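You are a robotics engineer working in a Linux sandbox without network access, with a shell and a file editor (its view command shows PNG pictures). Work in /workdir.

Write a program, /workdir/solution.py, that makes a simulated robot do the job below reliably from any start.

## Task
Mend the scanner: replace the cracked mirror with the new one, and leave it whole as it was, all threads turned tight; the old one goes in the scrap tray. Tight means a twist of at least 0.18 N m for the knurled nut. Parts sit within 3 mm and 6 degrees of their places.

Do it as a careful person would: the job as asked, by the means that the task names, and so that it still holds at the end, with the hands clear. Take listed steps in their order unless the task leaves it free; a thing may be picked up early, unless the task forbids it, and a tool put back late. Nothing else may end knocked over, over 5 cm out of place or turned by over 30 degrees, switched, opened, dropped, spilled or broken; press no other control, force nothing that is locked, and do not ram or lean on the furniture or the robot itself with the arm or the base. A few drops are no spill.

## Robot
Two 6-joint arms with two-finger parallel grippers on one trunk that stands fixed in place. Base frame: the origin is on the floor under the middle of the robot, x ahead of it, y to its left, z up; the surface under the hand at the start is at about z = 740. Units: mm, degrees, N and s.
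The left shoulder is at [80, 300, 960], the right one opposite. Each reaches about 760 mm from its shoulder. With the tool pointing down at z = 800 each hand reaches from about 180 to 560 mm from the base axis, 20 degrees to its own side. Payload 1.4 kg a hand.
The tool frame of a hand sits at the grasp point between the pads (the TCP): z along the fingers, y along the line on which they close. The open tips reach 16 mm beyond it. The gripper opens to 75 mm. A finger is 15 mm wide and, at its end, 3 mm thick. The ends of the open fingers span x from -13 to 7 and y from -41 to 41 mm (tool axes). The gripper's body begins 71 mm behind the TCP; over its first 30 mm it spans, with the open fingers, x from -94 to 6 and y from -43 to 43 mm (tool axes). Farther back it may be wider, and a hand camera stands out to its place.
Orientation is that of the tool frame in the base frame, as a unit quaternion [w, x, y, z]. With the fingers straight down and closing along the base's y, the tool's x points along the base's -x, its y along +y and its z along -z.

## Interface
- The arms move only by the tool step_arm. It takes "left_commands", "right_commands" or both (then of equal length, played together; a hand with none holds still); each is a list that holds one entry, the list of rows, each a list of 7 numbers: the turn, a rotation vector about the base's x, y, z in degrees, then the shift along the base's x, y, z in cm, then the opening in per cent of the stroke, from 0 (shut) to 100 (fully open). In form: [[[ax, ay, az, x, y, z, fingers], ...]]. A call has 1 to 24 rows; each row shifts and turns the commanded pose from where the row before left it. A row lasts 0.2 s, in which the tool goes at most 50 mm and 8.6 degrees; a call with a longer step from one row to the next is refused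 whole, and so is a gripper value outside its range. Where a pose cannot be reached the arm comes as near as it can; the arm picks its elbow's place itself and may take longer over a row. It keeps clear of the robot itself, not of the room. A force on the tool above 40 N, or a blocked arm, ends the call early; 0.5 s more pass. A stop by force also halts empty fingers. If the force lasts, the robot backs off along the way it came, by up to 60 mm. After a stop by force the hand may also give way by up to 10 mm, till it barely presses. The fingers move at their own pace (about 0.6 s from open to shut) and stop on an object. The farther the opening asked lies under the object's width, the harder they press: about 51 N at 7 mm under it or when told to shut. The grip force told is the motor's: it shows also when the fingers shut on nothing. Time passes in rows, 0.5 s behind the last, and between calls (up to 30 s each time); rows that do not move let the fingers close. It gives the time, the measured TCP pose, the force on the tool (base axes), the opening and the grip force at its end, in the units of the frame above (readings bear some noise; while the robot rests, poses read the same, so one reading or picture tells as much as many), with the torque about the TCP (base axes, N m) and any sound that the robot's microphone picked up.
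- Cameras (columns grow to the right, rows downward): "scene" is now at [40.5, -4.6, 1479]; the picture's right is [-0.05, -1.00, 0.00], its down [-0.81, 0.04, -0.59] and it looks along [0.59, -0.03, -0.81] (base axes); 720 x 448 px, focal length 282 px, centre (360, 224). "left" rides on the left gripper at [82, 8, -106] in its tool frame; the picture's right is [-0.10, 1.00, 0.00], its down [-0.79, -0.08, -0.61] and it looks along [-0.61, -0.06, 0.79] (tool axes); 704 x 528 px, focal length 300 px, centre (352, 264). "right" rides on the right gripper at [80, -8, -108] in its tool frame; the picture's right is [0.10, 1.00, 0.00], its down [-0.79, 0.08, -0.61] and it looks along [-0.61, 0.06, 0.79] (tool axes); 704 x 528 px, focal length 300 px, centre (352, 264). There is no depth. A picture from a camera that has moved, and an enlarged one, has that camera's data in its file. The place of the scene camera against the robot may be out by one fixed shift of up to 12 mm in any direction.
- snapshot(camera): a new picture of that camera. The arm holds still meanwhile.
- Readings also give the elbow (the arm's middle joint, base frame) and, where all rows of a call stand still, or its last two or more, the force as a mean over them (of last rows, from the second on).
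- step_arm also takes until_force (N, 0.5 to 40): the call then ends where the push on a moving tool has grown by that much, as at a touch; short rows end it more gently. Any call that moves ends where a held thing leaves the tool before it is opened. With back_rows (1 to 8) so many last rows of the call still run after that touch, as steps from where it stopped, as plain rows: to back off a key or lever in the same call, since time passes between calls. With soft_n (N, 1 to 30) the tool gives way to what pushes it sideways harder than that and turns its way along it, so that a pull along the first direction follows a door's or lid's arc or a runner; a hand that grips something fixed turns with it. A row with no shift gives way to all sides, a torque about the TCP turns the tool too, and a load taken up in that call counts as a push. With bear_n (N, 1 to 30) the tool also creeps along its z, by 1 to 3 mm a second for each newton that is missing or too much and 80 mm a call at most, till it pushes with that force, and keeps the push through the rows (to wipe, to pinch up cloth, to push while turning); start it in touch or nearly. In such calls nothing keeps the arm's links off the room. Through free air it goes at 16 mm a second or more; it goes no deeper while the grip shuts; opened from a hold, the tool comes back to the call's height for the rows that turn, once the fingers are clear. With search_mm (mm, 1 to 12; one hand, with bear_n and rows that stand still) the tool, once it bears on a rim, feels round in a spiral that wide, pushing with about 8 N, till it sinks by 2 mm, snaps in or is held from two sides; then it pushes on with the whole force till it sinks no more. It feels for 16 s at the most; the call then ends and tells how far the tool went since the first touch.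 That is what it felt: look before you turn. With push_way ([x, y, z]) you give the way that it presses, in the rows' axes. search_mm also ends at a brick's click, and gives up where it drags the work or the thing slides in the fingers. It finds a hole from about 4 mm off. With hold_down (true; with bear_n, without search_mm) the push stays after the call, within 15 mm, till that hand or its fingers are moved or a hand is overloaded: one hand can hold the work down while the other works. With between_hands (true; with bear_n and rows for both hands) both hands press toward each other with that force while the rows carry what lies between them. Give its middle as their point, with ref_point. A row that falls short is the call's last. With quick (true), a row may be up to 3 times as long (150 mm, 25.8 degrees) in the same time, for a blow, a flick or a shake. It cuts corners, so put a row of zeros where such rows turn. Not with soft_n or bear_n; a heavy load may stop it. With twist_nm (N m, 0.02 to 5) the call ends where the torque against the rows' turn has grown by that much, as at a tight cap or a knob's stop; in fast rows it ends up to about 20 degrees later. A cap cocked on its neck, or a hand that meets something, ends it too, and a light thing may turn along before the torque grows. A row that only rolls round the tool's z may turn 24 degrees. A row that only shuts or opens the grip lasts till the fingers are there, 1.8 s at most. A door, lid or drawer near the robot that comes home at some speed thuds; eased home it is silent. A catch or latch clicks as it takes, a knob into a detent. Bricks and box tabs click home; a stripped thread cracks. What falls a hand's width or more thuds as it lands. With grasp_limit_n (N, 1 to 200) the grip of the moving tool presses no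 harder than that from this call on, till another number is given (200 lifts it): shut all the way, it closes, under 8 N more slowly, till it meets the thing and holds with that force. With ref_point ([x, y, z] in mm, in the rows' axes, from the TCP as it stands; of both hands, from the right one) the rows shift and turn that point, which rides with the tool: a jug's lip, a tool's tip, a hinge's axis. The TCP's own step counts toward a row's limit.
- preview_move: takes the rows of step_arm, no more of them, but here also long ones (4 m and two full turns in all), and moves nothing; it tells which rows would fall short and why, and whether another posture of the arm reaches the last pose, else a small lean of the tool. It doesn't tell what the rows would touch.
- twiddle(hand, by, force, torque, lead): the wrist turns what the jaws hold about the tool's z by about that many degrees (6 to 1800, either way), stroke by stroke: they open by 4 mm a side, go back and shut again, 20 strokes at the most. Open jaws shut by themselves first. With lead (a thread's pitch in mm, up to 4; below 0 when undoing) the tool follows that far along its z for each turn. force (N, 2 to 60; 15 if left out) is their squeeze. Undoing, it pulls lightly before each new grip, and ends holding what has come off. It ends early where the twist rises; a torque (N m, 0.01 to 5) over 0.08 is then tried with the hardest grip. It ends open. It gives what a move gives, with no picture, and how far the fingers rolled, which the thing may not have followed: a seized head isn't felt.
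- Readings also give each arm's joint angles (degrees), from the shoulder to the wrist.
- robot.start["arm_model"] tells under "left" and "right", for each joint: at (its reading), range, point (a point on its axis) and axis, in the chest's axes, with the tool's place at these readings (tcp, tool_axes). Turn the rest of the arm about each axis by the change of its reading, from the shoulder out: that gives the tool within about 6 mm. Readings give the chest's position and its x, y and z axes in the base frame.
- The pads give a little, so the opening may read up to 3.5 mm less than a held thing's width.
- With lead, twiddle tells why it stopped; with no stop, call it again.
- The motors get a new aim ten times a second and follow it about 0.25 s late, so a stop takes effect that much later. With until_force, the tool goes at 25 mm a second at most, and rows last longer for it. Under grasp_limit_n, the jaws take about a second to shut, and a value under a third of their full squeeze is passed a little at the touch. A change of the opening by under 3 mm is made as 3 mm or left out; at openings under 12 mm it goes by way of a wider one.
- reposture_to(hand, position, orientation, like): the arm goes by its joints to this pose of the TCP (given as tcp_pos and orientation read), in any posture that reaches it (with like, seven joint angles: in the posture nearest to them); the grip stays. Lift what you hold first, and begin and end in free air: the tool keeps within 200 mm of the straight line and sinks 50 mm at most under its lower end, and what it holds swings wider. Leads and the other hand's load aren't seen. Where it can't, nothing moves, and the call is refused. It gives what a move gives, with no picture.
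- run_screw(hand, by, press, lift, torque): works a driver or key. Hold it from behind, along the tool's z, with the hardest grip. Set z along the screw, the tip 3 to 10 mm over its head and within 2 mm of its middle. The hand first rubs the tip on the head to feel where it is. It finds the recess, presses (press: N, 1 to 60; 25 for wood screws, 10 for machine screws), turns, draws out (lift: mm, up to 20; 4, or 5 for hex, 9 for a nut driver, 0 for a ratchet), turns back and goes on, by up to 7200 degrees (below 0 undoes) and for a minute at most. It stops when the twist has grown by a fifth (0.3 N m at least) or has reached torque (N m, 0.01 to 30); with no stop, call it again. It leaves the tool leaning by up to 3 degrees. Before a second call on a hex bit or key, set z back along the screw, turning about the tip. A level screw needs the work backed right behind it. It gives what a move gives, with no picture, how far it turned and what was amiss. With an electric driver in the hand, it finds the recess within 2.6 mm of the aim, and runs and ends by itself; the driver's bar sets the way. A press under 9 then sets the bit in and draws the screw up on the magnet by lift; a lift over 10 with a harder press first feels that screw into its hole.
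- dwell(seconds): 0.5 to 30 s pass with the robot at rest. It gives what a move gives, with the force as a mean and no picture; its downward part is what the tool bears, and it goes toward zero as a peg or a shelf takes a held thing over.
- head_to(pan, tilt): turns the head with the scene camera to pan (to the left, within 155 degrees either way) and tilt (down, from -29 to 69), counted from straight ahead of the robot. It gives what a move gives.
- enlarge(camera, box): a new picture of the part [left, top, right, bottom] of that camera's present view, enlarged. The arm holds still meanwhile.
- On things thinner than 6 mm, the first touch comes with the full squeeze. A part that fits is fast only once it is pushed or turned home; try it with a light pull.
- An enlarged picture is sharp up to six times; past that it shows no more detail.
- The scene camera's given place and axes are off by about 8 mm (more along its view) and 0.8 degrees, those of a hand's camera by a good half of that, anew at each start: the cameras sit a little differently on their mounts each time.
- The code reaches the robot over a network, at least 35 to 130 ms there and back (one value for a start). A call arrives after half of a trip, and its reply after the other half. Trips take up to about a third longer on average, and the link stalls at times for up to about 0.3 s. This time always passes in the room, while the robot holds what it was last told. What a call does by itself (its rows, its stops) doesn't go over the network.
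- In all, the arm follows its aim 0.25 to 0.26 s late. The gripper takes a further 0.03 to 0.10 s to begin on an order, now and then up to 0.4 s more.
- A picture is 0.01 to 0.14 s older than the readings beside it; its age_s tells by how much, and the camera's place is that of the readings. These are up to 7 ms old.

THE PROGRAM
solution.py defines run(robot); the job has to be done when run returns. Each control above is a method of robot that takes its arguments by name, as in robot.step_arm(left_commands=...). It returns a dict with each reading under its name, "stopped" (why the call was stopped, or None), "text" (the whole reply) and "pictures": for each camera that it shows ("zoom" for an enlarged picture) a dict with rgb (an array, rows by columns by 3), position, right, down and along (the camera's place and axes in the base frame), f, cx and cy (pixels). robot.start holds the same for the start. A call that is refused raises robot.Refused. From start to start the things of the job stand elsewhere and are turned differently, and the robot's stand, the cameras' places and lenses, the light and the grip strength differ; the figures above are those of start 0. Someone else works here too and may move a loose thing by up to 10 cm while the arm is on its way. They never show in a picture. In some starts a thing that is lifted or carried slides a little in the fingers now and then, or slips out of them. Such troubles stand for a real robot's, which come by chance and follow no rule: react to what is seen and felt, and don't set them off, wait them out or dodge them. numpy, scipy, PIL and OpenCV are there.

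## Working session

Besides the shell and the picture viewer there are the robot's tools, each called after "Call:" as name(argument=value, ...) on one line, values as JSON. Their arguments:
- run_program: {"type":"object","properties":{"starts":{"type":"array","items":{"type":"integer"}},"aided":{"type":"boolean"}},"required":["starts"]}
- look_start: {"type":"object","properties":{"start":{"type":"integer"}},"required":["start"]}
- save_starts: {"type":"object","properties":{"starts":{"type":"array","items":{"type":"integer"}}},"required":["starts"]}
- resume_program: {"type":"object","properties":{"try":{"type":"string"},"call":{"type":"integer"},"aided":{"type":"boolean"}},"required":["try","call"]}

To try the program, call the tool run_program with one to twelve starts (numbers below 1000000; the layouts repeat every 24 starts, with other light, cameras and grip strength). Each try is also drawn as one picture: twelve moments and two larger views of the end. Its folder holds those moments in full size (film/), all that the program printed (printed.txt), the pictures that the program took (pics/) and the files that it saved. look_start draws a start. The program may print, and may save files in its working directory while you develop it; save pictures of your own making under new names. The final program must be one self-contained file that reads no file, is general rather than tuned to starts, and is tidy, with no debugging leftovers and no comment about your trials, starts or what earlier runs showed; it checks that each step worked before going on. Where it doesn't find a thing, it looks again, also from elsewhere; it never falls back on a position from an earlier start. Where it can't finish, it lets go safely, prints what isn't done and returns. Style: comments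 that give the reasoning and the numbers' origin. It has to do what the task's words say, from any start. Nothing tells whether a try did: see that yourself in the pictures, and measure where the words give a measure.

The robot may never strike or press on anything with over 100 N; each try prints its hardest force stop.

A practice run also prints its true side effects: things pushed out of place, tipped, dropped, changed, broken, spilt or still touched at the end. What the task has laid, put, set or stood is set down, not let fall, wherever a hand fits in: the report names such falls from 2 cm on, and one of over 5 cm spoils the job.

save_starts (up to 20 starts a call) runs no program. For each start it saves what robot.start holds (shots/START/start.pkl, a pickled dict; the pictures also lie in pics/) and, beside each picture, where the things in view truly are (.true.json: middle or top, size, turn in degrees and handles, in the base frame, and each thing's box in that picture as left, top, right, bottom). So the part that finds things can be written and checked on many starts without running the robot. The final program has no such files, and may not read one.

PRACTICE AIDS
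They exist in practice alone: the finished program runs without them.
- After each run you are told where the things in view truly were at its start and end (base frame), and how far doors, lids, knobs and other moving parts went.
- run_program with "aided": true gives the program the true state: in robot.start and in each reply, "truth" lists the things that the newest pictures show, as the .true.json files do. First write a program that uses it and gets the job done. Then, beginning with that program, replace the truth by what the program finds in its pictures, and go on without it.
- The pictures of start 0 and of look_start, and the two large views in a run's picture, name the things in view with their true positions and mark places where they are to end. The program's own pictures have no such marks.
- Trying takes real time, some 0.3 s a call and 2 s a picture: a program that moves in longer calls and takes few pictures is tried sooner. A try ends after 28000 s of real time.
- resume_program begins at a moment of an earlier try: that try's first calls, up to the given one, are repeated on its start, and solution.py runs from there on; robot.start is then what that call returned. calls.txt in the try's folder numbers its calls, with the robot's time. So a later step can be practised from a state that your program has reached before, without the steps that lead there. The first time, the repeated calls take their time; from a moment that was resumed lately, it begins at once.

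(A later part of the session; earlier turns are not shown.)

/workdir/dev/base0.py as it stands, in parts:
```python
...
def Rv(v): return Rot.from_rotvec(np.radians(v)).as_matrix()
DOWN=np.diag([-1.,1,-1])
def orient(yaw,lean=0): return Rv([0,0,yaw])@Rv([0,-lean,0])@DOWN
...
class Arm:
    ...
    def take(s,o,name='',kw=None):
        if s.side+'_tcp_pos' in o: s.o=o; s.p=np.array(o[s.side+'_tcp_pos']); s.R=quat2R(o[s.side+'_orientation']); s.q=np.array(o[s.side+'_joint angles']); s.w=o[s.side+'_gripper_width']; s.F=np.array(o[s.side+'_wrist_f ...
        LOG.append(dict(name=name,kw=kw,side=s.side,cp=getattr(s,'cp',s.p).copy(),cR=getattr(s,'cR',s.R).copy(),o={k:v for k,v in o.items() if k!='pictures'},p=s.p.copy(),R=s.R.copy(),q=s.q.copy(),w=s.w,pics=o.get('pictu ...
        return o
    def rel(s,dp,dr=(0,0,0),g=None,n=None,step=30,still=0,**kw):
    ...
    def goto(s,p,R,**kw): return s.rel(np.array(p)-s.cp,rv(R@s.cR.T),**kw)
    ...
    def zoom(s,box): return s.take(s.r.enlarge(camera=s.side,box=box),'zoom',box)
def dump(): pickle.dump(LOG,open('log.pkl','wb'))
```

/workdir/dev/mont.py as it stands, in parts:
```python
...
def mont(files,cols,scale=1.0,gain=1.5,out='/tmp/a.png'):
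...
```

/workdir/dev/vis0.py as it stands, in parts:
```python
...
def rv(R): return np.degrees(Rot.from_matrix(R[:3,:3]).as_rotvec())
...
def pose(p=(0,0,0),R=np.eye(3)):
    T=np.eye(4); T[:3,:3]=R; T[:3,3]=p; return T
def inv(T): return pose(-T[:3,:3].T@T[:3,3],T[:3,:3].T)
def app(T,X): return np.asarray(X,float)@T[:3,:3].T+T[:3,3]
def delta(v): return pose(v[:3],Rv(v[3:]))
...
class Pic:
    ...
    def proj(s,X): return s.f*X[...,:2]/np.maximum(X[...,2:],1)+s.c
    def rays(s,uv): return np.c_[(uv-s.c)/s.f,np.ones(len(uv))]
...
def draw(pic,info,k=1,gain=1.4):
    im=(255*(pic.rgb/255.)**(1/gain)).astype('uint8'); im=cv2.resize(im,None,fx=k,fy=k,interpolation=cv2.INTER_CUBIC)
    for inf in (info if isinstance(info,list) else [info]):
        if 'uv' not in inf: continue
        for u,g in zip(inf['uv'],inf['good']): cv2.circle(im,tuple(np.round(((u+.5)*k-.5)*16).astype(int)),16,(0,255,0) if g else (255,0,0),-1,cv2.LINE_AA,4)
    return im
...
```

View /tmp/a.png

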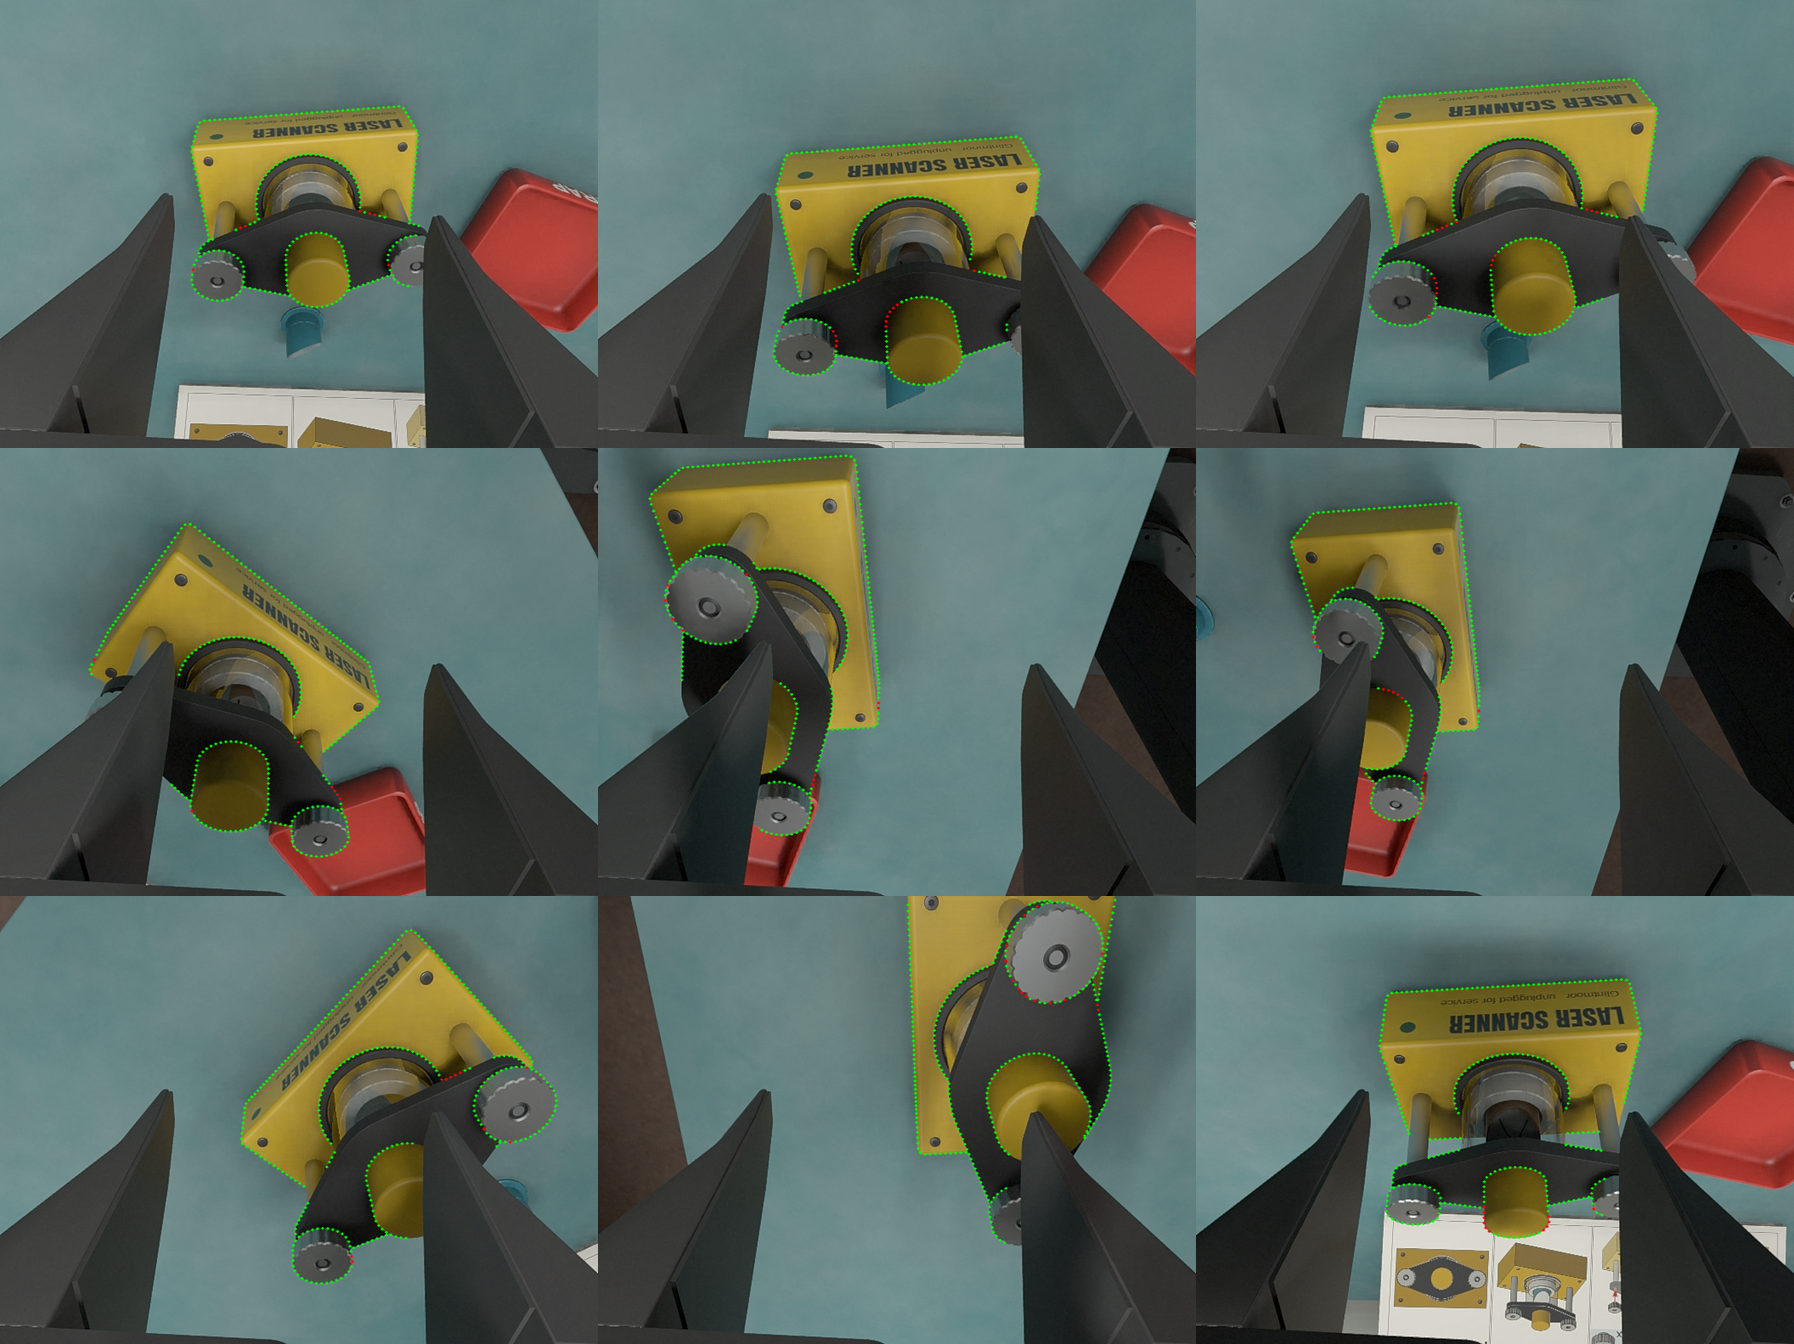

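```bash
cd /workdir; cat >> dev/base0.py <<'E'
def ik(side,p,R):
    W=np.array(p)+R@[-44,0,-166.3]-[60,300 if side=='left' else -300,960]
    a=np.arctan2(W[1],W[0]); Rz=Rv([0,0,np.degrees(a)]); M=Rz.T@R; z=M[:,2]
    pitch=np.arctan2(z[0],z[2])%(2*np.pi); q6=np.degrees(np.arcsin(z[1]))
    r=np.hypot(W[0],W[1])-20-74*np.sin(pitch); h=W[2]-74*np.cos(pitch); d=np.hypot(r,h)
    c=(d*d-264**2-252.2**2)/(2*264*252.2)
    if abs(c)>1: return None
    b=np.arccos(c); q2=np.arctan2(r,h)-np.arctan2(252.2*np.sin(b),264+252.2*np.cos(b))
    q2,b,pitch=np.degrees([q2,b,pitch]); q4=b+13.75; q5=pitch-q2-q4
    x0=Rv([0,pitch,0])@[1,0,0]; q7=np.degrees(np.arctan2(np.cross(x0,M[:,0])@z,x0@M[:,0]))
    return np.array([np.degrees(a),q2,q4,q5,q6,q7])
def okq(q,m=3): return q is not None and -85<q[1]<115 and 25<q[2]<170 and abs(q[3])<88-m and abs(q[5])<118-m
E
cat > dev/e3.py <<'E'
def run(robot):
    c=np.array([t for t in robot.start['truth'] if t['name']=='scanner body'][0]['centre'])
    rng=np.random.default_rng(int(c[0]))
    arms={s:Arm(robot,s) for s in('left','right')}
    def path(a,p,R):
        w=Rot.from_matrix(R@a.cR.T).as_rotvec()
        return all(okq(ik(a.side,a.cp+(np.array(p)-a.cp)*t,Rot.from_rotvec(w*t).as_matrix()@a.cR),1) for t in np.linspace(0.1,1,10))
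    def home(a):
        sg=1 if a.side=='left' else -1
        a.goto([280,sg*380,990],orient(0),g=100)
    home(arms['left'])
    for side in('right','left'):
        a=arms[side]; base=np.array([60,300 if side=='left' else -300]); az=np.degrees(np.arctan2(*(c[:2]-base)[::-1]))
        a.take(robot.dwell(seconds=0.5))
        n=0
        for tr in range(3000):
            if n>=(16 if side=='right' else 6): break
            yaw=az+rng.uniform(-100,100); lean=rng.choice([0,0,rng.uniform(0,35)]); R=Rv([0,0,az])@Rv([rng.uniform(-6,6),-lean,0])@Rv([0,0,yaw-az])@DOWN
            p=c+[rng.uniform(-130,70),rng.uniform(-100,100),rng.uniform(105,170)]
            b=R.T@(np.r_[c[:2],790]-p)-[80,0,-108]; u=b[1]/(b@[-.61,0,.79]); v=b@[-.79,0,-.61]/(b@[-.61,0,.79])
            if abs(u)>0.35 or not -0.5<v<0.0: continue
            if not path(a,p,R) or abs(ik(side,p,R)[5]-ik(side,a.cp,a.cR)[5])>150: continue
            o=a.goto(p,R,still=2); n+=1
            if 'out of reach' in o['text']: print('short'); a.cp=a.p.copy(); a.cR=a.R.copy()
            a.zoom([132,50,572,380])
            if n==1: print(ik(side,a.p,a.R),a.q)
        a.goto([300,-150 if side=='right' else 100,920],orient(0))
        for g in (100,66,33,12):
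            a.rel([0,0,0],g=g,still=5); a.take(robot.enlarge(camera=side,box=[206,180,498,399]),'fing')
        home(a)
    dump()
E
cat dev/base0.py dev/e3.py > solution.py
```

```text
(no output)
```

Call:
run_program(starts=[2,4,5,7,8,9,10,26], aided=true)

```text
start 2: the program ran to its end; ended at 102 s after 67 calls; force stops 0; side effects: none; picture: runs/005_start2/film.png
truly, at the start (base frame, mm): scanner body middle [450.0, -145.0, 800.0], turned -102.0 degrees; mirror middle [603.0, -217.0, 764.0], turned 120.0 degrees; light shield middle [450.0, -145.0, 795.0], turned -102.0 degrees; scanner window middle [450.0, -145.0, 812.0], turned -102.0 degrees; laser head middle [450.0, -145.0, 854.0], turned -102.0 degrees; knurled nut middle [461.0, -94.0, 854.0], turned -102.0 degrees; knurled nut middle [439.0, -196.0, 854.0], turned -102.0 degrees; cracked mirror middle [450.0, -145.0, 810.0], turned -102.0 degrees; scan scrap top [499.0, 52.0, 744.0], turned -57.0 degrees; scrap tray middle [499.0, 52.0, 755.0], turned -57.0 degrees
truly, at the end (base frame, mm): scanner body middle [450.0, -145.0, 800.0], turned -102.0 degrees; mirror middle [603.0, -217.0, 764.0], turned 120.0 degrees; light shield middle [450.0, -145.0, 795.0], turned -102.0 degrees; scanner window middle [450.0, -145.0, 812.0], turned -102.0 degrees; laser head middle [450.0, -145.0, 854.0], turned -102.0 degrees; knurled nut middle [461.0, -94.0, 854.0], turned -102.0 degrees; knurled nut middle [439.0, -196.0, 854.0], turned -102.0 degrees; cracked mirror middle [450.0, -145.0, 810.0], turned -102.0 degrees; scan scrap top [499.0, 52.0, 744.0], turned -57.0 degrees
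[27.2  36.95 59.41 83.55 -4.35  7.37] [27.2 37.   0.  59.3 83.7 94.3  7.4]
[-55.38  38.5   65.53  48.04   4.86  43.52] [ 55.4  38.5   0.   65.7  47.9  94.9 -43.6]

start 4: the program ran to its end; ended at 98 s after 67 calls; force stops 0; side effects: none; picture: runs/005_start4/film.png
truly, at the start (base frame, mm): scanner body middle [461.0, -65.0, 800.0], turned -95.0 degrees; mirror middle [575.0, -60.0, 764.0], turned -149.0 degrees; light shield middle [461.0, -65.0, 795.0], turned -95.0 degrees; scanner window middle [461.0, -65.0, 812.0], turned -95.0 degrees; laser head middle [461.0, -65.0, 854.0], turned -95.0 degrees; knurled nut middle [465.0, -14.0, 854.0], turned -95.0 degrees; knurled nut middle [456.0, -117.0, 854.0], turned -95.0 degrees; cracked mirror middle [461.0, -65.0, 810.0], turned -95.0 degrees; scan scrap top [552.0, 259.0, 744.0], turned -91.0 degrees; scrap tray middle [552.0, 259.0, 755.0], turned -91.0 degrees
truly, at the end (base frame, mm): scanner body middle [461.0, -65.0, 800.0], turned -95.0 degrees; mirror middle [575.0, -60.0, 764.0], turned -149.0 degrees; light shield middle [461.0, -65.0, 795.0], turned -95.0 degrees; scanner window middle [461.0, -65.0, 812.0], turned -95.0 degrees; laser head middle [461.0, -65.0, 854.0], turned -95.0 degrees; knurled nut middle [465.0, -14.0, 854.0], turned -95.0 degrees; knurled nut middle [456.0, -117.0, 854.0], turned -95.0 degrees; cracked mirror middle [461.0, -65.0, 810.0], turned -95.0 degrees; scan scrap top [552.0, 259.0, 744.0], turned -91.0 degrees; scrap tray middle [552.0, 259.0, 755.0], turned -91.0 degrees
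[32.84 28.01 74.79 77.19  2.52 27.45] [32.9 27.9  0.  74.9 77.1 87.5 27.5]
[-49.24  36.27  59.47  84.58   4.    36.69] [ 49.2  36.2   0.   59.5  84.6  94.  -36.7]

start 5: the program ran to its end; ended at 103 s after 67 calls; force stops 0; side effects: none; picture: runs/005_start5/film.png
truly, at the start (base frame, mm): scanner body middle [487.0, 30.0, 800.0], turned -178.0 degrees; mirror middle [520.0, -178.0, 764.0], turned 131.0 degrees; light shield middle [487.0, 30.0, 795.0], turned -178.0 degrees; scanner window middle [487.0, 30.0, 812.0], turned -178.0 degrees; laser head middle [487.0, 30.0, 854.0], turned -178.0 degrees; knurled nut middle [539.0, 32.0, 854.0], turned -178.0 degrees; knurled nut middle [435.0, 29.0, 854.0], turned -178.0 degrees; cracked mirror middle [487.0, 30.0, 810.0], turned -178.0 degrees; scan scrap top [607.0, 251.0, 744.0], turned -64.0 degrees; scrap tray middle [607.0, 251.0, 755.0], turned -64.0 degrees
truly, at the end (base frame, mm): scanner body middle [487.0, 30.0, 800.0], turned -178.0 degrees; mirror middle [520.0, -178.0, 764.0], turned 131.0 degrees; light shield middle [487.0, 30.0, 795.0], turned -178.0 degrees; scanner window middle [487.0, 30.0, 812.0], turned -178.0 degrees; laser head middle [487.0, 30.0, 854.0], turned -178.0 degrees; knurled nut middle [539.0, 32.0, 854.0], turned -178.0 degrees; knurled nut middle [435.0, 29.0, 854.0], turned -178.0 degrees; cracked mirror middle [487.0, 30.0, 810.0], turned -178.0 degrees; scan scrap top [607.0, 251.0, 744.0], turned -64.0 degrees; scrap tray middle [607.0, 251.0, 755.0], turned -64.0 degrees
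[32.6  32.61 70.13 50.84  7.45 62.6 ] [32.6 32.7  0.  70.  51.  82.5 62.5]
[-24.73  37.72  63.13  63.28  -7.8   11.35] [ 24.7  37.7   0.   63.2  63.3  82.1 -11.4]

start 7: the program ran to its end; ended at 94 s after 67 calls; force stops 0; side effects: none; picture: runs/005_start7/film.png
truly, at the start (base frame, mm): scanner body middle [488.0, -70.0, 800.0], turned -22.0 degrees; mirror middle [474.0, -222.0, 764.0], turned -27.0 degrees; light shield middle [488.0, -70.0, 795.0], turned -22.0 degrees; scanner window middle [488.0, -70.0, 812.0], turned -22.0 degrees; laser head middle [488.0, -70.0, 854.0], turned -22.0 degrees; knurled nut middle [440.0, -50.0, 854.0], turned -22.0 degrees; knurled nut middle [536.0, -89.0, 854.0], turned -22.0 degrees; scan scrap top [538.0, 96.0, 744.0], turned -81.0 degrees; scrap tray middle [538.0, 96.0, 755.0], turned -81.0 degrees
truly, at the end (base frame, mm): scanner body middle [488.0, -70.0, 800.0], turned -22.0 degrees; mirror middle [474.0, -222.0, 764.0], turned -27.0 degrees; light shield middle [488.0, -70.0, 795.0], turned -22.0 degrees; scanner window middle [488.0, -70.0, 812.0], turned -22.0 degrees; laser head middle [488.0, -70.0, 854.0], turned -22.0 degrees; knurled nut middle [440.0, -50.0, 854.0], turned -22.0 degrees; knurled nut middle [536.0, -89.0, 854.0], turned -22.0 degrees; cracked mirror middle [488.0, -70.0, 810.0], turned -22.0 degrees; scan scrap top [538.0, 96.0, 744.0], turned -81.0 degrees
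[27.1  46.45 52.89 80.31 -3.08 62.01] [27.1 46.4  0.  53.  80.2 93.1 62. ]
[-41.95   9.42 104.31  32.54  -1.4   -4.44] [ 42.    9.4   0.  104.3  32.5  88.6   4.4]

start 8: the program ran to its end; ended at 97 s after 67 calls; force stops 0; side effects: none; picture: runs/005_start8/film.png
truly, at the start (base frame, mm): scanner body middle [467.0, -108.0, 800.0], turned -25.0 degrees; mirror middle [439.0, -379.0, 764.0], turned -60.0 degrees; light shield middle [467.0, -108.0, 795.0], turned -25.0 degrees; scanner window middle [467.0, -108.0, 812.0], turned -25.0 degrees; laser head middle [467.0, -108.0, 854.0], turned -25.0 degrees; knurled nut middle [420.0, -86.0, 854.0], turned -25.0 degrees; knurled nut middle [514.0, -130.0, 854.0], turned -25.0 degrees; cracked mirror middle [467.0, -108.0, 810.0], turned -25.0 degrees; scan scrap top [427.0, 132.0, 744.0], turned -120.0 degrees; scrap tray middle [427.0, 132.0, 755.0], turned -120.0 degrees
truly, at the end (base frame, mm): scanner body middle [467.0, -108.0, 800.0], turned -25.0 degrees; mirror middle [439.0, -379.0, 764.0], turned -60.0 degrees; light shield middle [467.0, -108.0, 795.0], turned -25.0 degrees; scanner window middle [467.0, -108.0, 812.0], turned -25.0 degrees; laser head middle [467.0, -108.0, 854.0], turned -25.0 degrees; knurled nut middle [420.0, -86.0, 854.0], turned -25.0 degrees; knurled nut middle [514.0, -130.0, 854.0], turned -25.0 degrees; cracked mirror middle [467.0, -108.0, 810.0], turned -25.0 degrees; scan scrap top [427.0, 132.0, 744.0], turned -120.0 degrees; scrap tray middle [427.0, 132.0, 755.0], turned -120.0 degrees
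[14.14 13.17 97.74 60.1   7.4  -8.6 ] [14.2 13.1  0.  97.8 60.  82.7 -8.6]
[-49.74  36.12  69.98  57.1   -2.69 -99.74] [49.8 36.2  0.  70.  57.1 87.4 99.8]

start 9: the program ran to its end; ended at 102 s after 67 calls; force stops 0; side effects: none; picture: runs/005_start9/film.png
truly, at the start (base frame, mm): scanner body middle [382.0, -205.0, 800.0], turned -58.0 degrees; mirror middle [575.0, -216.0, 764.0], turned 86.0 degrees; light shield middle [382.0, -205.0, 795.0], turned -58.0 degrees; scanner window middle [382.0, -205.0, 812.0], turned -58.0 degrees; laser head middle [382.0, -205.0, 854.0], turned -58.0 degrees; knurled nut middle [355.0, -161.0, 854.0], turned -58.0 degrees; knurled nut middle [410.0, -249.0, 854.0], turned -58.0 degrees; cracked mirror middle [382.0, -205.0, 810.0], turned -58.0 degrees; scan scrap top [478.0, -16.0, 744.0], turned -112.0 degrees; scrap tray middle [478.0, -16.0, 755.0], turned -112.0 degrees
truly, at the end (base frame, mm): scanner body middle [382.0, -205.0, 800.0], turned -58.0 degrees; mirror middle [575.0, -216.0, 764.0], turned 86.0 degrees; light shield middle [382.0, -205.0, 795.0], turned -58.0 degrees; scanner window middle [382.0, -205.0, 812.0], turned -58.0 degrees; laser head middle [382.0, -205.0, 854.0], turned -58.0 degrees; knurled nut middle [355.0, -161.0, 854.0], turned -58.0 degrees; knurled nut middle [410.0, -249.0, 854.0], turned -58.0 degrees; cracked mirror middle [382.0, -205.0, 810.0], turned -58.0 degrees; scan scrap top [478.0, -16.0, 744.0], turned -112.0 degrees
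[ 17.77  17.02  89.14  69.58  -3.84 -81.31] [ 17.8  17.    0.   89.2  69.6  93.9 -81.2]
[-66.6   34.86  77.34  35.2   10.06  35.08] [ 66.6  34.9   0.   77.3  35.3 100.1 -35.1]

start 10: the program ran to its end; ended at 107 s after 68 calls; force stops 0; side effects: none; picture: runs/005_start10/film.png
truly, at the start (base frame, mm): scanner body middle [377.0, -111.0, 800.0], turned -137.0 degrees; mirror middle [583.0, -148.0, 764.0], turned -54.0 degrees; light shield middle [377.0, -111.0, 795.0], turned -137.0 degrees; scanner window middle [377.0, -111.0, 812.0], turned -137.0 degrees; laser head middle [377.0, -111.0, 854.0], turned -137.0 degrees; knurled nut middle [415.0, -75.0, 854.0], turned -137.0 degrees; knurled nut middle [339.0, -146.0, 854.0], turned -137.0 degrees; cracked mirror middle [377.0, -111.0, 810.0], turned -137.0 degrees; scan scrap top [458.0, 92.0, 744.0], turned 104.0 degrees; scrap tray middle [458.0, 92.0, 755.0], turned 104.0 degrees
truly, at the end (base frame, mm): scanner body middle [377.0, -111.0, 800.0], turned -137.0 degrees; mirror middle [583.0, -148.0, 764.0], turned -54.0 degrees; light shield middle [377.0, -111.0, 795.0], turned -137.0 degrees; scanner window middle [377.0, -111.0, 812.0], turned -137.0 degrees; laser head middle [377.0, -111.0, 854.0], turned -137.0 degrees; knurled nut middle [415.0, -75.0, 854.0], turned -137.0 degrees; knurled nut middle [339.0, -146.0, 854.0], turned -137.0 degrees; cracked mirror middle [377.0, -111.0, 810.0], turned -137.0 degrees; scan scrap top [458.0, 92.0, 744.0], turned 104.0 degrees; scrap tray middle [458.0, 92.0, 755.0], turned 104.0 degrees
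[37.49 15.96 98.97 65.63 -3.13 43.58] [37.5 15.9  0.  99.1 65.5 93.2 43.6]
[-63.52  31.27  76.23  49.34   5.11 -88.44] [63.5 31.3  0.  76.2 49.4 95.1 88.5]

start 26: the program crashed; ended at 4 s after 3 calls; force stops 0; side effects: none; picture: runs/005_start26/film.png
truly, at the start (base frame, mm): scanner body middle [450.0, -145.0, 800.0], turned -102.0 degrees; mirror middle [603.0, -217.0, 764.0], turned 120.0 degrees; light shield middle [450.0, -145.0, 795.0], turned -102.0 degrees; scanner window middle [450.0, -145.0, 812.0], turned -102.0 degrees; laser head middle [450.0, -145.0, 854.0], turned -102.0 degrees; knurled nut middle [461.0, -94.0, 854.0], turned -102.0 degrees; knurled nut middle [439.0, -196.0, 854.0], turned -102.0 degrees; cracked mirror middle [450.0, -145.0, 810.0], turned -102.0 degrees; scan scrap top [499.0, 53.0, 744.0], turned -57.0 degrees; scrap tray middle [499.0, 53.0, 755.0], turned -57.0 degrees
truly, at the end (base frame, mm): scanner body middle [450.0, -145.0, 800.0], turned -102.0 degrees; mirror middle [603.0, -217.0, 764.0], turned 120.0 degrees; light shield middle [450.0, -145.0, 795.0], turned -102.0 degrees; scanner window middle [450.0, -145.0, 812.0], turned -102.0 degrees; laser head middle [450.0, -145.0, 854.0], turned -102.0 degrees; knurled nut middle [461.0, -94.0, 854.0], turned -102.0 degrees; knurled nut middle [439.0, -196.0, 854.0], turned -102.0 degrees; cracked mirror middle [450.0, -145.0, 810.0], turned -102.0 degrees; scan scrap top [499.0, 53.0, 744.0], turned -57.0 degrees; scrap tray middle [499.0, 53.0, 755.0], turned -57.0 degrees
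Traceback (most recent call last):
  File "solution.py", line 66, in run
    o=a.goto(p,R,still=2); n+=1
  File "solution.py", line 26, in goto
    def goto(s,p,R,**kw): return s.rel(np.array(p)-s.cp,rv(R@s.cR.T),**kw)
                                 ~~~~~^^^^^^^^^^^^^^^^^^^^^^^^^^^^^^^^^^^^
  File "solution.py", line 24, in rel
    o=s.take(s.r.step_arm(**{s.side+'_commands':[[list(map(float,r)) for r in rows[:24]]]},**kw),'step',kw); rows=rows[24:]
             ~~~~~~~~~~~~^^^^^^^^^^^^^^^^^^^^^^^^^^^^^^^^^^^^^^^^^^^^^^^^^^^^^^^^^^^^^^^^^^^^^^^
Refused: 100.13333333333333 is not a number from 0 to 100
```

```bash
cd /workdir; python3 - <<'E'
import sys; sys.path.insert(0,'dev')
from vis0 import *; from mont import mont
import pickle
ims=[]
for s in (2,4,5,7,8,9,10):
    L=pickle.load(open(f'runs/005_start{s}/log.pkl','rb'))
    F=[l for l in L if l['name']=='fing']
    for l in (F[0],F[4]):
        p=Pic(l['pics']['zoom']); T=inv(pose(l['p'],l['R']))@p.T
        print(s,l['side'],T[:3,3],rv(T),round(p.f,1),p.c,[x['w'] for x in F[:4]])
    if s in(2,7): ims+=[F[0]['pics']['zoom']['rgb'],F[6]['pics']['zoom']['rgb']]
mont(ims,2,1.2,1.7)
E
```

```text
2 right [  79.45   -7.79 -107.89] [-30.61 -27.75  81.09] 723.3 [351.5 202. ] [75.0, 49.9, 25.1, 9.9]
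2 left [  79.93    8.08 -107.9 ] [-28.57 -31.39  91.75] 723.3 [351.5 202. ] [75.0, 49.9, 25.1, 9.9]
4 right [  79.41   -8.07 -107.72] [-30.5  -27.73  81.17] 723.3 [351.5 202. ] [75.0, 50.0, 25.0, 10.1]
4 left [  80.1     7.94 -108.16] [-28.34 -31.27  91.8 ] 723.3 [351.5 202. ] [75.0, 50.0, 25.0, 10.1]
5 right [  79.95   -8.02 -108.  ] [-30.46 -27.72  81.03] 723.3 [351.5 202. ] [75.0, 50.1, 24.9, 9.9]
5 left [  79.28    7.78 -108.28] [-28.31 -31.27  91.77] 723.3 [351.5 202. ] [75.0, 50.1, 24.9, 9.9]
7 right [  79.81   -7.5  -107.74] [-30.63 -27.78  81.02] 723.3 [351.5 202. ] [75.0, 49.9, 25.1, 9.9]
7 left [  80.07    8.06 -108.16] [-28.47 -31.39  91.7 ] 723.3 [351.5 202. ] [75.0, 49.9, 25.1, 9.9]
8 right [  80.02   -7.85 -107.7 ] [-30.61 -27.6   81.1 ] 723.3 [351.5 202. ] [75.0, 50.1, 24.9, 10.1]
8 left [  80.23    7.39 -107.69] [-28.47 -31.32  91.72] 723.3 [351.5 202. ] [75.0, 50.1, 24.9, 10.1]
9 right [  79.85   -7.98 -107.84] [-30.46 -27.65  81.2 ] 723.3 [351.5 202. ] [75.0, 49.9, 25.1, 10.0]
9 left [  79.3     7.83 -108.07] [-28.32 -31.3   91.78] 723.3 [351.5 202. ] [75.0, 49.9, 25.1, 10.0]
10 right [  79.95   -8.03 -107.49] [-30.61 -27.73  81.03] 723.3 [351.5 202. ] [74.9, 49.9, 25.0, 10.1]
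10 left [  79.05    7.59 -107.73] [-28.4  -31.29  91.71] 723.3 [351.5 202. ] [74.9, 49.9, 25.0, 10.1]
```

View /tmp/a.png

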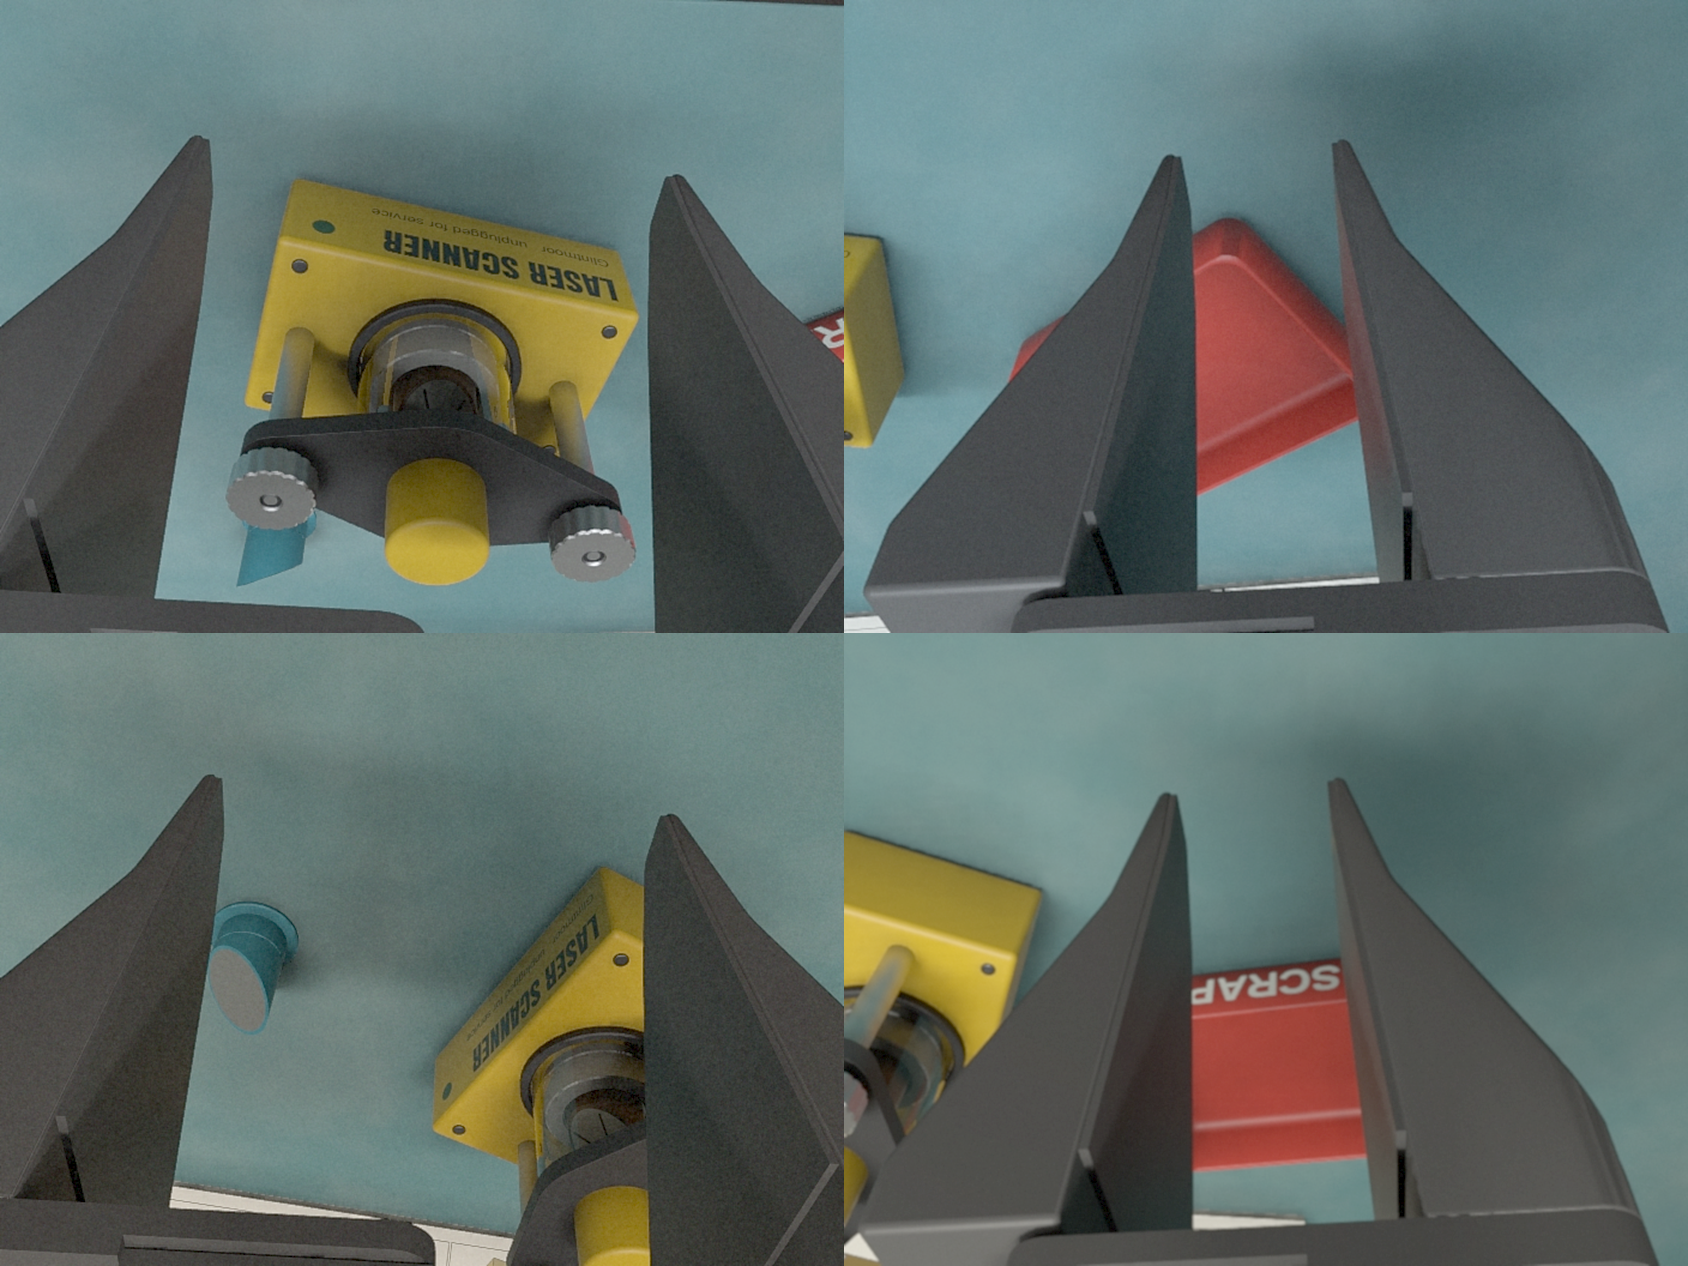

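```bash
cd /workdir; cat > dev/g2.py <<'E'
import sys; sys.path.insert(0,'/workdir/dev')
from vis0 import *; from mont import mont
import pickle
from scipy.optimize import least_squares
data=[]
for s in (2,4,5,7,8,9,10):
    L=pickle.load(open(f'/workdir/runs/005_start{s}/log.pkl','rb'))
    for side in('right','left'):
        F=[l for l in L if l['name']=='fing' and l['side']==side]
        data.append(dict(s=s,side=side,pics=[Pic(l['pics']['zoom']) for l in F],w=[l['w'] for l in F],T=[inv(pose(l['p'],l['R']))@Pic(l['pics']['zoom']).T for l in L if l['side']==side and l['pics'].get('zoom')]))
NOM={}
for side in('right','left'):
    Ts=np.array([T for d in data if d['side']==side for T in d['T']]); NOM[side]=pose(Ts[:,:3,3].mean(0),Rot.from_matrix(Ts[:,:3,:3]).mean().as_matrix()); print(side,NOM[side][:3,3],Ts[:,:3,3].std(0),NOM[side][:3,:3].T.round(4).tolist())
p=data[0]['pics'][0]; N=NOM['right']
def tri(a,b):
    f=lambda X: np.r_[p.proj(app(inv(N),X*[1,-1,1]+[0,-37.5,0]))-np.array(a)/1.2,p.proj(app(inv(N),X+[0,37.5,0]))-np.array(b)/1.2,0.5*X[1]]
    return least_squares(f,np.zeros(3)).x
def hit(a,ax,val,sg):
    d=N[:3,:3]@p.rays(np.array([a])/1.2)[0]; X=N[:3,3]+d*(val-N[ax,3])/d[ax]; return X*[1,sg,1]-[0,37.5,0]
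A=tri((209,140),(667,177)); B=tri((213,187),(650,232)); D=A+[0.5,2.5,0]; E=hit((112,237),0,A[0]+1,-1); F=hit((0,325),0,A[0]+1,-1); C=hit((156,590),1,-37.5-1,-1)
V=np.array([C,B,A,D,E,F]); print(V)
def samples(V,w):
    X=[];Tn=[]
    for sg in(1,-1):
        P=(V+[0,w/2,0])*[1,sg,1]
        for a,b,n in zip(P[:-1],P[1:],(24,6,3,10,14)):
            t=(np.linspace(0.15,0.85,n) if n>3 else np.array([.35,.5,.65]))[:,None]; X.append(a+(b-a)*t); Tn.append(np.tile((b-a)*sg,(n,1)))
    return np.vstack(X),np.vstack(Tn)
def meas(pic,T,V,w,reach):
    X,Tn=samples(V,w); uv=pic.proj(app(inv(T),X)); t=pic.proj(app(inv(T),X+Tn*.01))-uv; t/=np.linalg.norm(t,axis=1)[:,None]; n=np.c_[t[:,1],-t[:,0]]
    s=np.arange(-reach-2,reach+2.01,0.5); prof=0
    for side in(-1.5,0,1.5):
        P=(uv[:,None]+n[:,None]*s[None,:,None]+side*t[:,None]).astype(np.float32); prof=prof+cv2.remap(pic.im,P[...,0],P[...,1],cv2.INTER_LINEAR,borderMode=cv2.BORDER_REPLICATE)/3
    g=prof[:,2:]-prof[:,:-2]; s=s[1:-1]; sc=np.linalg.norm(g,axis=2)*(g.sum(2)>0)
    k=np.argmax(sc[:,1:-1]*np.exp(-0.5*(s[1:-1]/reach)**2),1)+1; r=np.arange(len(k)); a,b,c=sc[r,k-1],sc[r,k],sc[r,k+1]
    off=s[k]+0.25*np.clip((a-c)/np.minimum(a-2*b+c,-1e-6),-1,1); ok=(b>5)&(uv>4).all(1)&(uv<[700,524]).all(1)
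    return uv+n*off[:,None],n,ok
def resid(pic,T,V,w,m):
    X,Tn=samples(V,w); uv=pic.proj(app(inv(T),X)); t=pic.proj(app(inv(T),X+Tn*.01))-uv; t/=np.linalg.norm(t,axis=1)[:,None]
    return (((uv-m[0])*np.c_[t[:,1],-t[:,0]]).sum(1))[m[2]]
xs=np.zeros((len(data),6)); sig=np.array([2.6]*3+[.26]*3)
from scipy.sparse import lil_matrix
for reach in(30,20,12,8,5,3,3):
    M=[[meas(pic,NOM[d['side']]@delta(x),V,w,reach) for pic,w in zip(d['pics'],d['w'])] for d,x in zip(data,xs)]
    V0=V.copy()
    def f(z):
        V=z[:18].reshape(6,3); xs=z[18:].reshape(-1,6)
        r=np.concatenate([resid(pic,NOM[d['side']]@delta(x),V,w,m) for d,x,ms in zip(data,xs,M) for pic,w,m in zip(d['pics'],d['w'],ms)])
        c=max(reach/5,0.6); r=np.sign(r)*c*np.sqrt(np.log1p((r/c)**2))
        return np.r_[r,(xs/sig).ravel(),(V-V0).ravel()*(0.3 if reach<30 else 3)]
    r=least_squares(f,np.r_[V.ravel(),xs.ravel()],max_nfev=8); V=r.x[:18].reshape(6,3); xs=r.x[18:].reshape(-1,6); print(reach,np.median(abs(r.fun)),np.percentile(abs(r.fun),90))
print(V); print(xs); print(xs.mean(0),xs.std(0))
pickle.dump((V,NOM,{(d['s'],d['side']):NOM[d['side']]@delta(x) for d,x in zip(data,xs)}),open('/workdir/dev/fing.pkl','wb'))
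ims=[]
for k,j in((0,0),(1,2),(4,1),(7,3)):
    d=data[k]; pic=d['pics'][j]; uv=pic.proj(app(inv(NOM[d['side']]@delta(xs[k])),samples(V,d['w'][j])[0])); ims.append(draw(pic,dict(uv=uv,good=M[k][j][2])))
mont(ims,2,1,1)
E
time python3 dev/g2.py
```

```text
right [  79.78   -7.86 -107.78] [0.25 0.27 0.18] [[0.0977, 0.9952, -0.0001], [-0.7872, 0.0772, -0.6119], [-0.6089, 0.0599, 0.791]]
left [  79.83    7.91 -108.01] [0.35 0.33 0.2 ] [[-0.0974, 0.9952, 0.0002], [-0.7871, -0.0769, -0.612], [-0.609, -0.0597, 0.7909]]
[[-56.84   1.   -29.6 ]
 [ 15.84  -9.42 -17.7 ]
 [ 23.66  -9.43 -17.93]
 [ 24.16  -6.93 -17.93]
 [ 24.66  -4.11 -39.2 ]
 [ 24.66   1.75 -52.54]]
30 3.436489500262981 10.085845656451491
20 1.5315426291841256 6.767168933379047
12 1.0369562767984355 4.140737179961898
8 0.8241216699118183 2.7455148625630947
5 0.5487502683675828 1.729921238573914
3 0.3979523174454386 1.0246418817944376
3 0.3626415383044466 0.8954709707876093
[[-52.82   2.2  -35.56]
 [-11.04  -0.46  11.79]
 [  6.21   0.19  17.  ]
 [ 24.75  -5.87 -23.19]
 [ 21.21  -1.52 -32.9 ]
 [ 29.47  -2.64 -51.29]]
[[  0.67  -0.5    2.33   0.05  -1.33   0.16]
 [ -0.77   0.41   1.31  -0.02   0.75  -0.09]
 [  0.33  -1.58   9.07   0.58  -1.05   0.09]
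 [ -0.71   1.69   1.22  -0.06   1.54   0.13]
 [ -3.22  -5.7    9.42   0.12  -0.44  -0.08]
 [ -1.22   0.33   4.49   0.14   0.36   0.46]
 [ -2.38   1.1   -3.57   0.26  -0.46  -0.14]
 [ -0.74   0.21   0.91   0.17   1.    -0.15]
 [  1.02   2.6    4.59  -0.33  -0.72  -0.28]
 [ -0.78   2.36  -2.03  -0.06   0.87   0.22]
 [ -0.33   4.25 -13.5   -0.29   0.5   -0.52]
 [ -1.48  -1.14  -0.66   0.08   0.34  -0.12]
 [  0.74  -4.9    2.63   0.14  -0.97   0.15]
 [  0.83   1.19 -15.73  -0.01  -0.57   0.55]]
[-0.57  0.02  0.03  0.06 -0.01  0.03] [1.2  2.63 6.95 0.21 0.86 0.27]
real	1m1.652s
user	1m8.787s
sys	0m0.428s
```

```bash
cd /workdir; sed -i 's/,0.5\*X\[1\]\]/,300*X[1]]/; s/-37.5-1,-1)/-37.5-1,-1); C=hit((655,630),1,39.5,1)/' dev/g2.py; sed -i 's/^for reach in(30,20,12,8,5,3,3):/def score(d,x):\n    T=NOM[d["side"]]@delta(x); m=meas(d["pics"][0],T,V,d["w"][0],3); return m[2].sum()\nfor reach in(30,30,20,20,12,8,5,3,3):/' dev/g2.py; time python3 dev/g2.py
```

```text
right [  79.78   -7.86 -107.78] [0.25 0.27 0.18] [[0.0977, 0.9952, -0.0001], [-0.7872, 0.0772, -0.6119], [-0.6089, 0.0599, 0.791]]
left [  79.83    7.91 -108.01] [0.35 0.33 0.2 ] [[-0.0974, 0.9952, 0.0002], [-0.7871, -0.0769, -0.612], [-0.609, -0.0597, 0.7909]]
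[[-42.52   2.   -40.  ]
 [ -4.75  -0.    11.31]
 [  5.53  -0.    11.07]
 [  6.03   2.5   11.07]
 [  6.53   4.28 -16.64]
 [  6.53  12.07 -34.37]]
30 0.9041561956158473 10.208877252990044
30 0.2761260618260607 1.2119274142587317
20 0.23315745990660075 0.9329369736216588
20 0.23451280326047697 0.9340325934440225
12 0.21007933986106891 0.7591729129313155
8 0.20170304969670114 0.6855322151006431
5 0.20058805672441404 0.6100232116131359
3 0.18882246049104562 0.5106230973846195
3 0.1843357549974415 0.5027925478357655
[[-48.97   2.08 -34.54]
 [-11.71  -0.38   7.17]
 [  3.82  -0.02  14.45]
 [  5.08   2.69  14.51]
 [  5.29   7.62 -13.8 ]
 [  5.54  15.49 -33.08]]
[[ -1.49  -0.77   0.07  -0.05  -0.45   0.11]
 [  1.81   0.76  -1.3    0.02  -0.28   0.02]
 [ -1.99  -1.49   6.77   0.45  -0.06   0.03]
 [  2.33   2.59  -1.44  -0.02   0.34   0.26]
 [-16.79  -6.17  -1.63   0.07  -0.41   0.01]
 [ -0.36   1.12   1.78   0.15  -0.01   0.51]
 [ -3.15  -0.23  -5.48   0.34  -0.06  -0.07]
 [  2.14   0.45  -1.65   0.21  -0.13   0.01]
 [ -0.65   4.96   1.57  -0.04  -0.07  -0.37]
 [  2.7    2.8   -4.5   -0.16  -0.46   0.39]
 [  4.34   4.87   1.03  -0.31   0.42   0.46]
 [ -0.86  -2.26  -2.7   -0.11   0.03  -0.1 ]
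 [ -1.02  -7.85   1.31  -0.32  -0.24  -0.03]
 [ -4.2   -0.72   3.65  -0.12   0.05   0.27]]
[-1.23 -0.14 -0.18  0.01 -0.09  0.11] [4.9  3.51 3.09 0.21 0.25 0.23]
real	1m24.102s
user	1m36.448s
sys	0m0.308s
```

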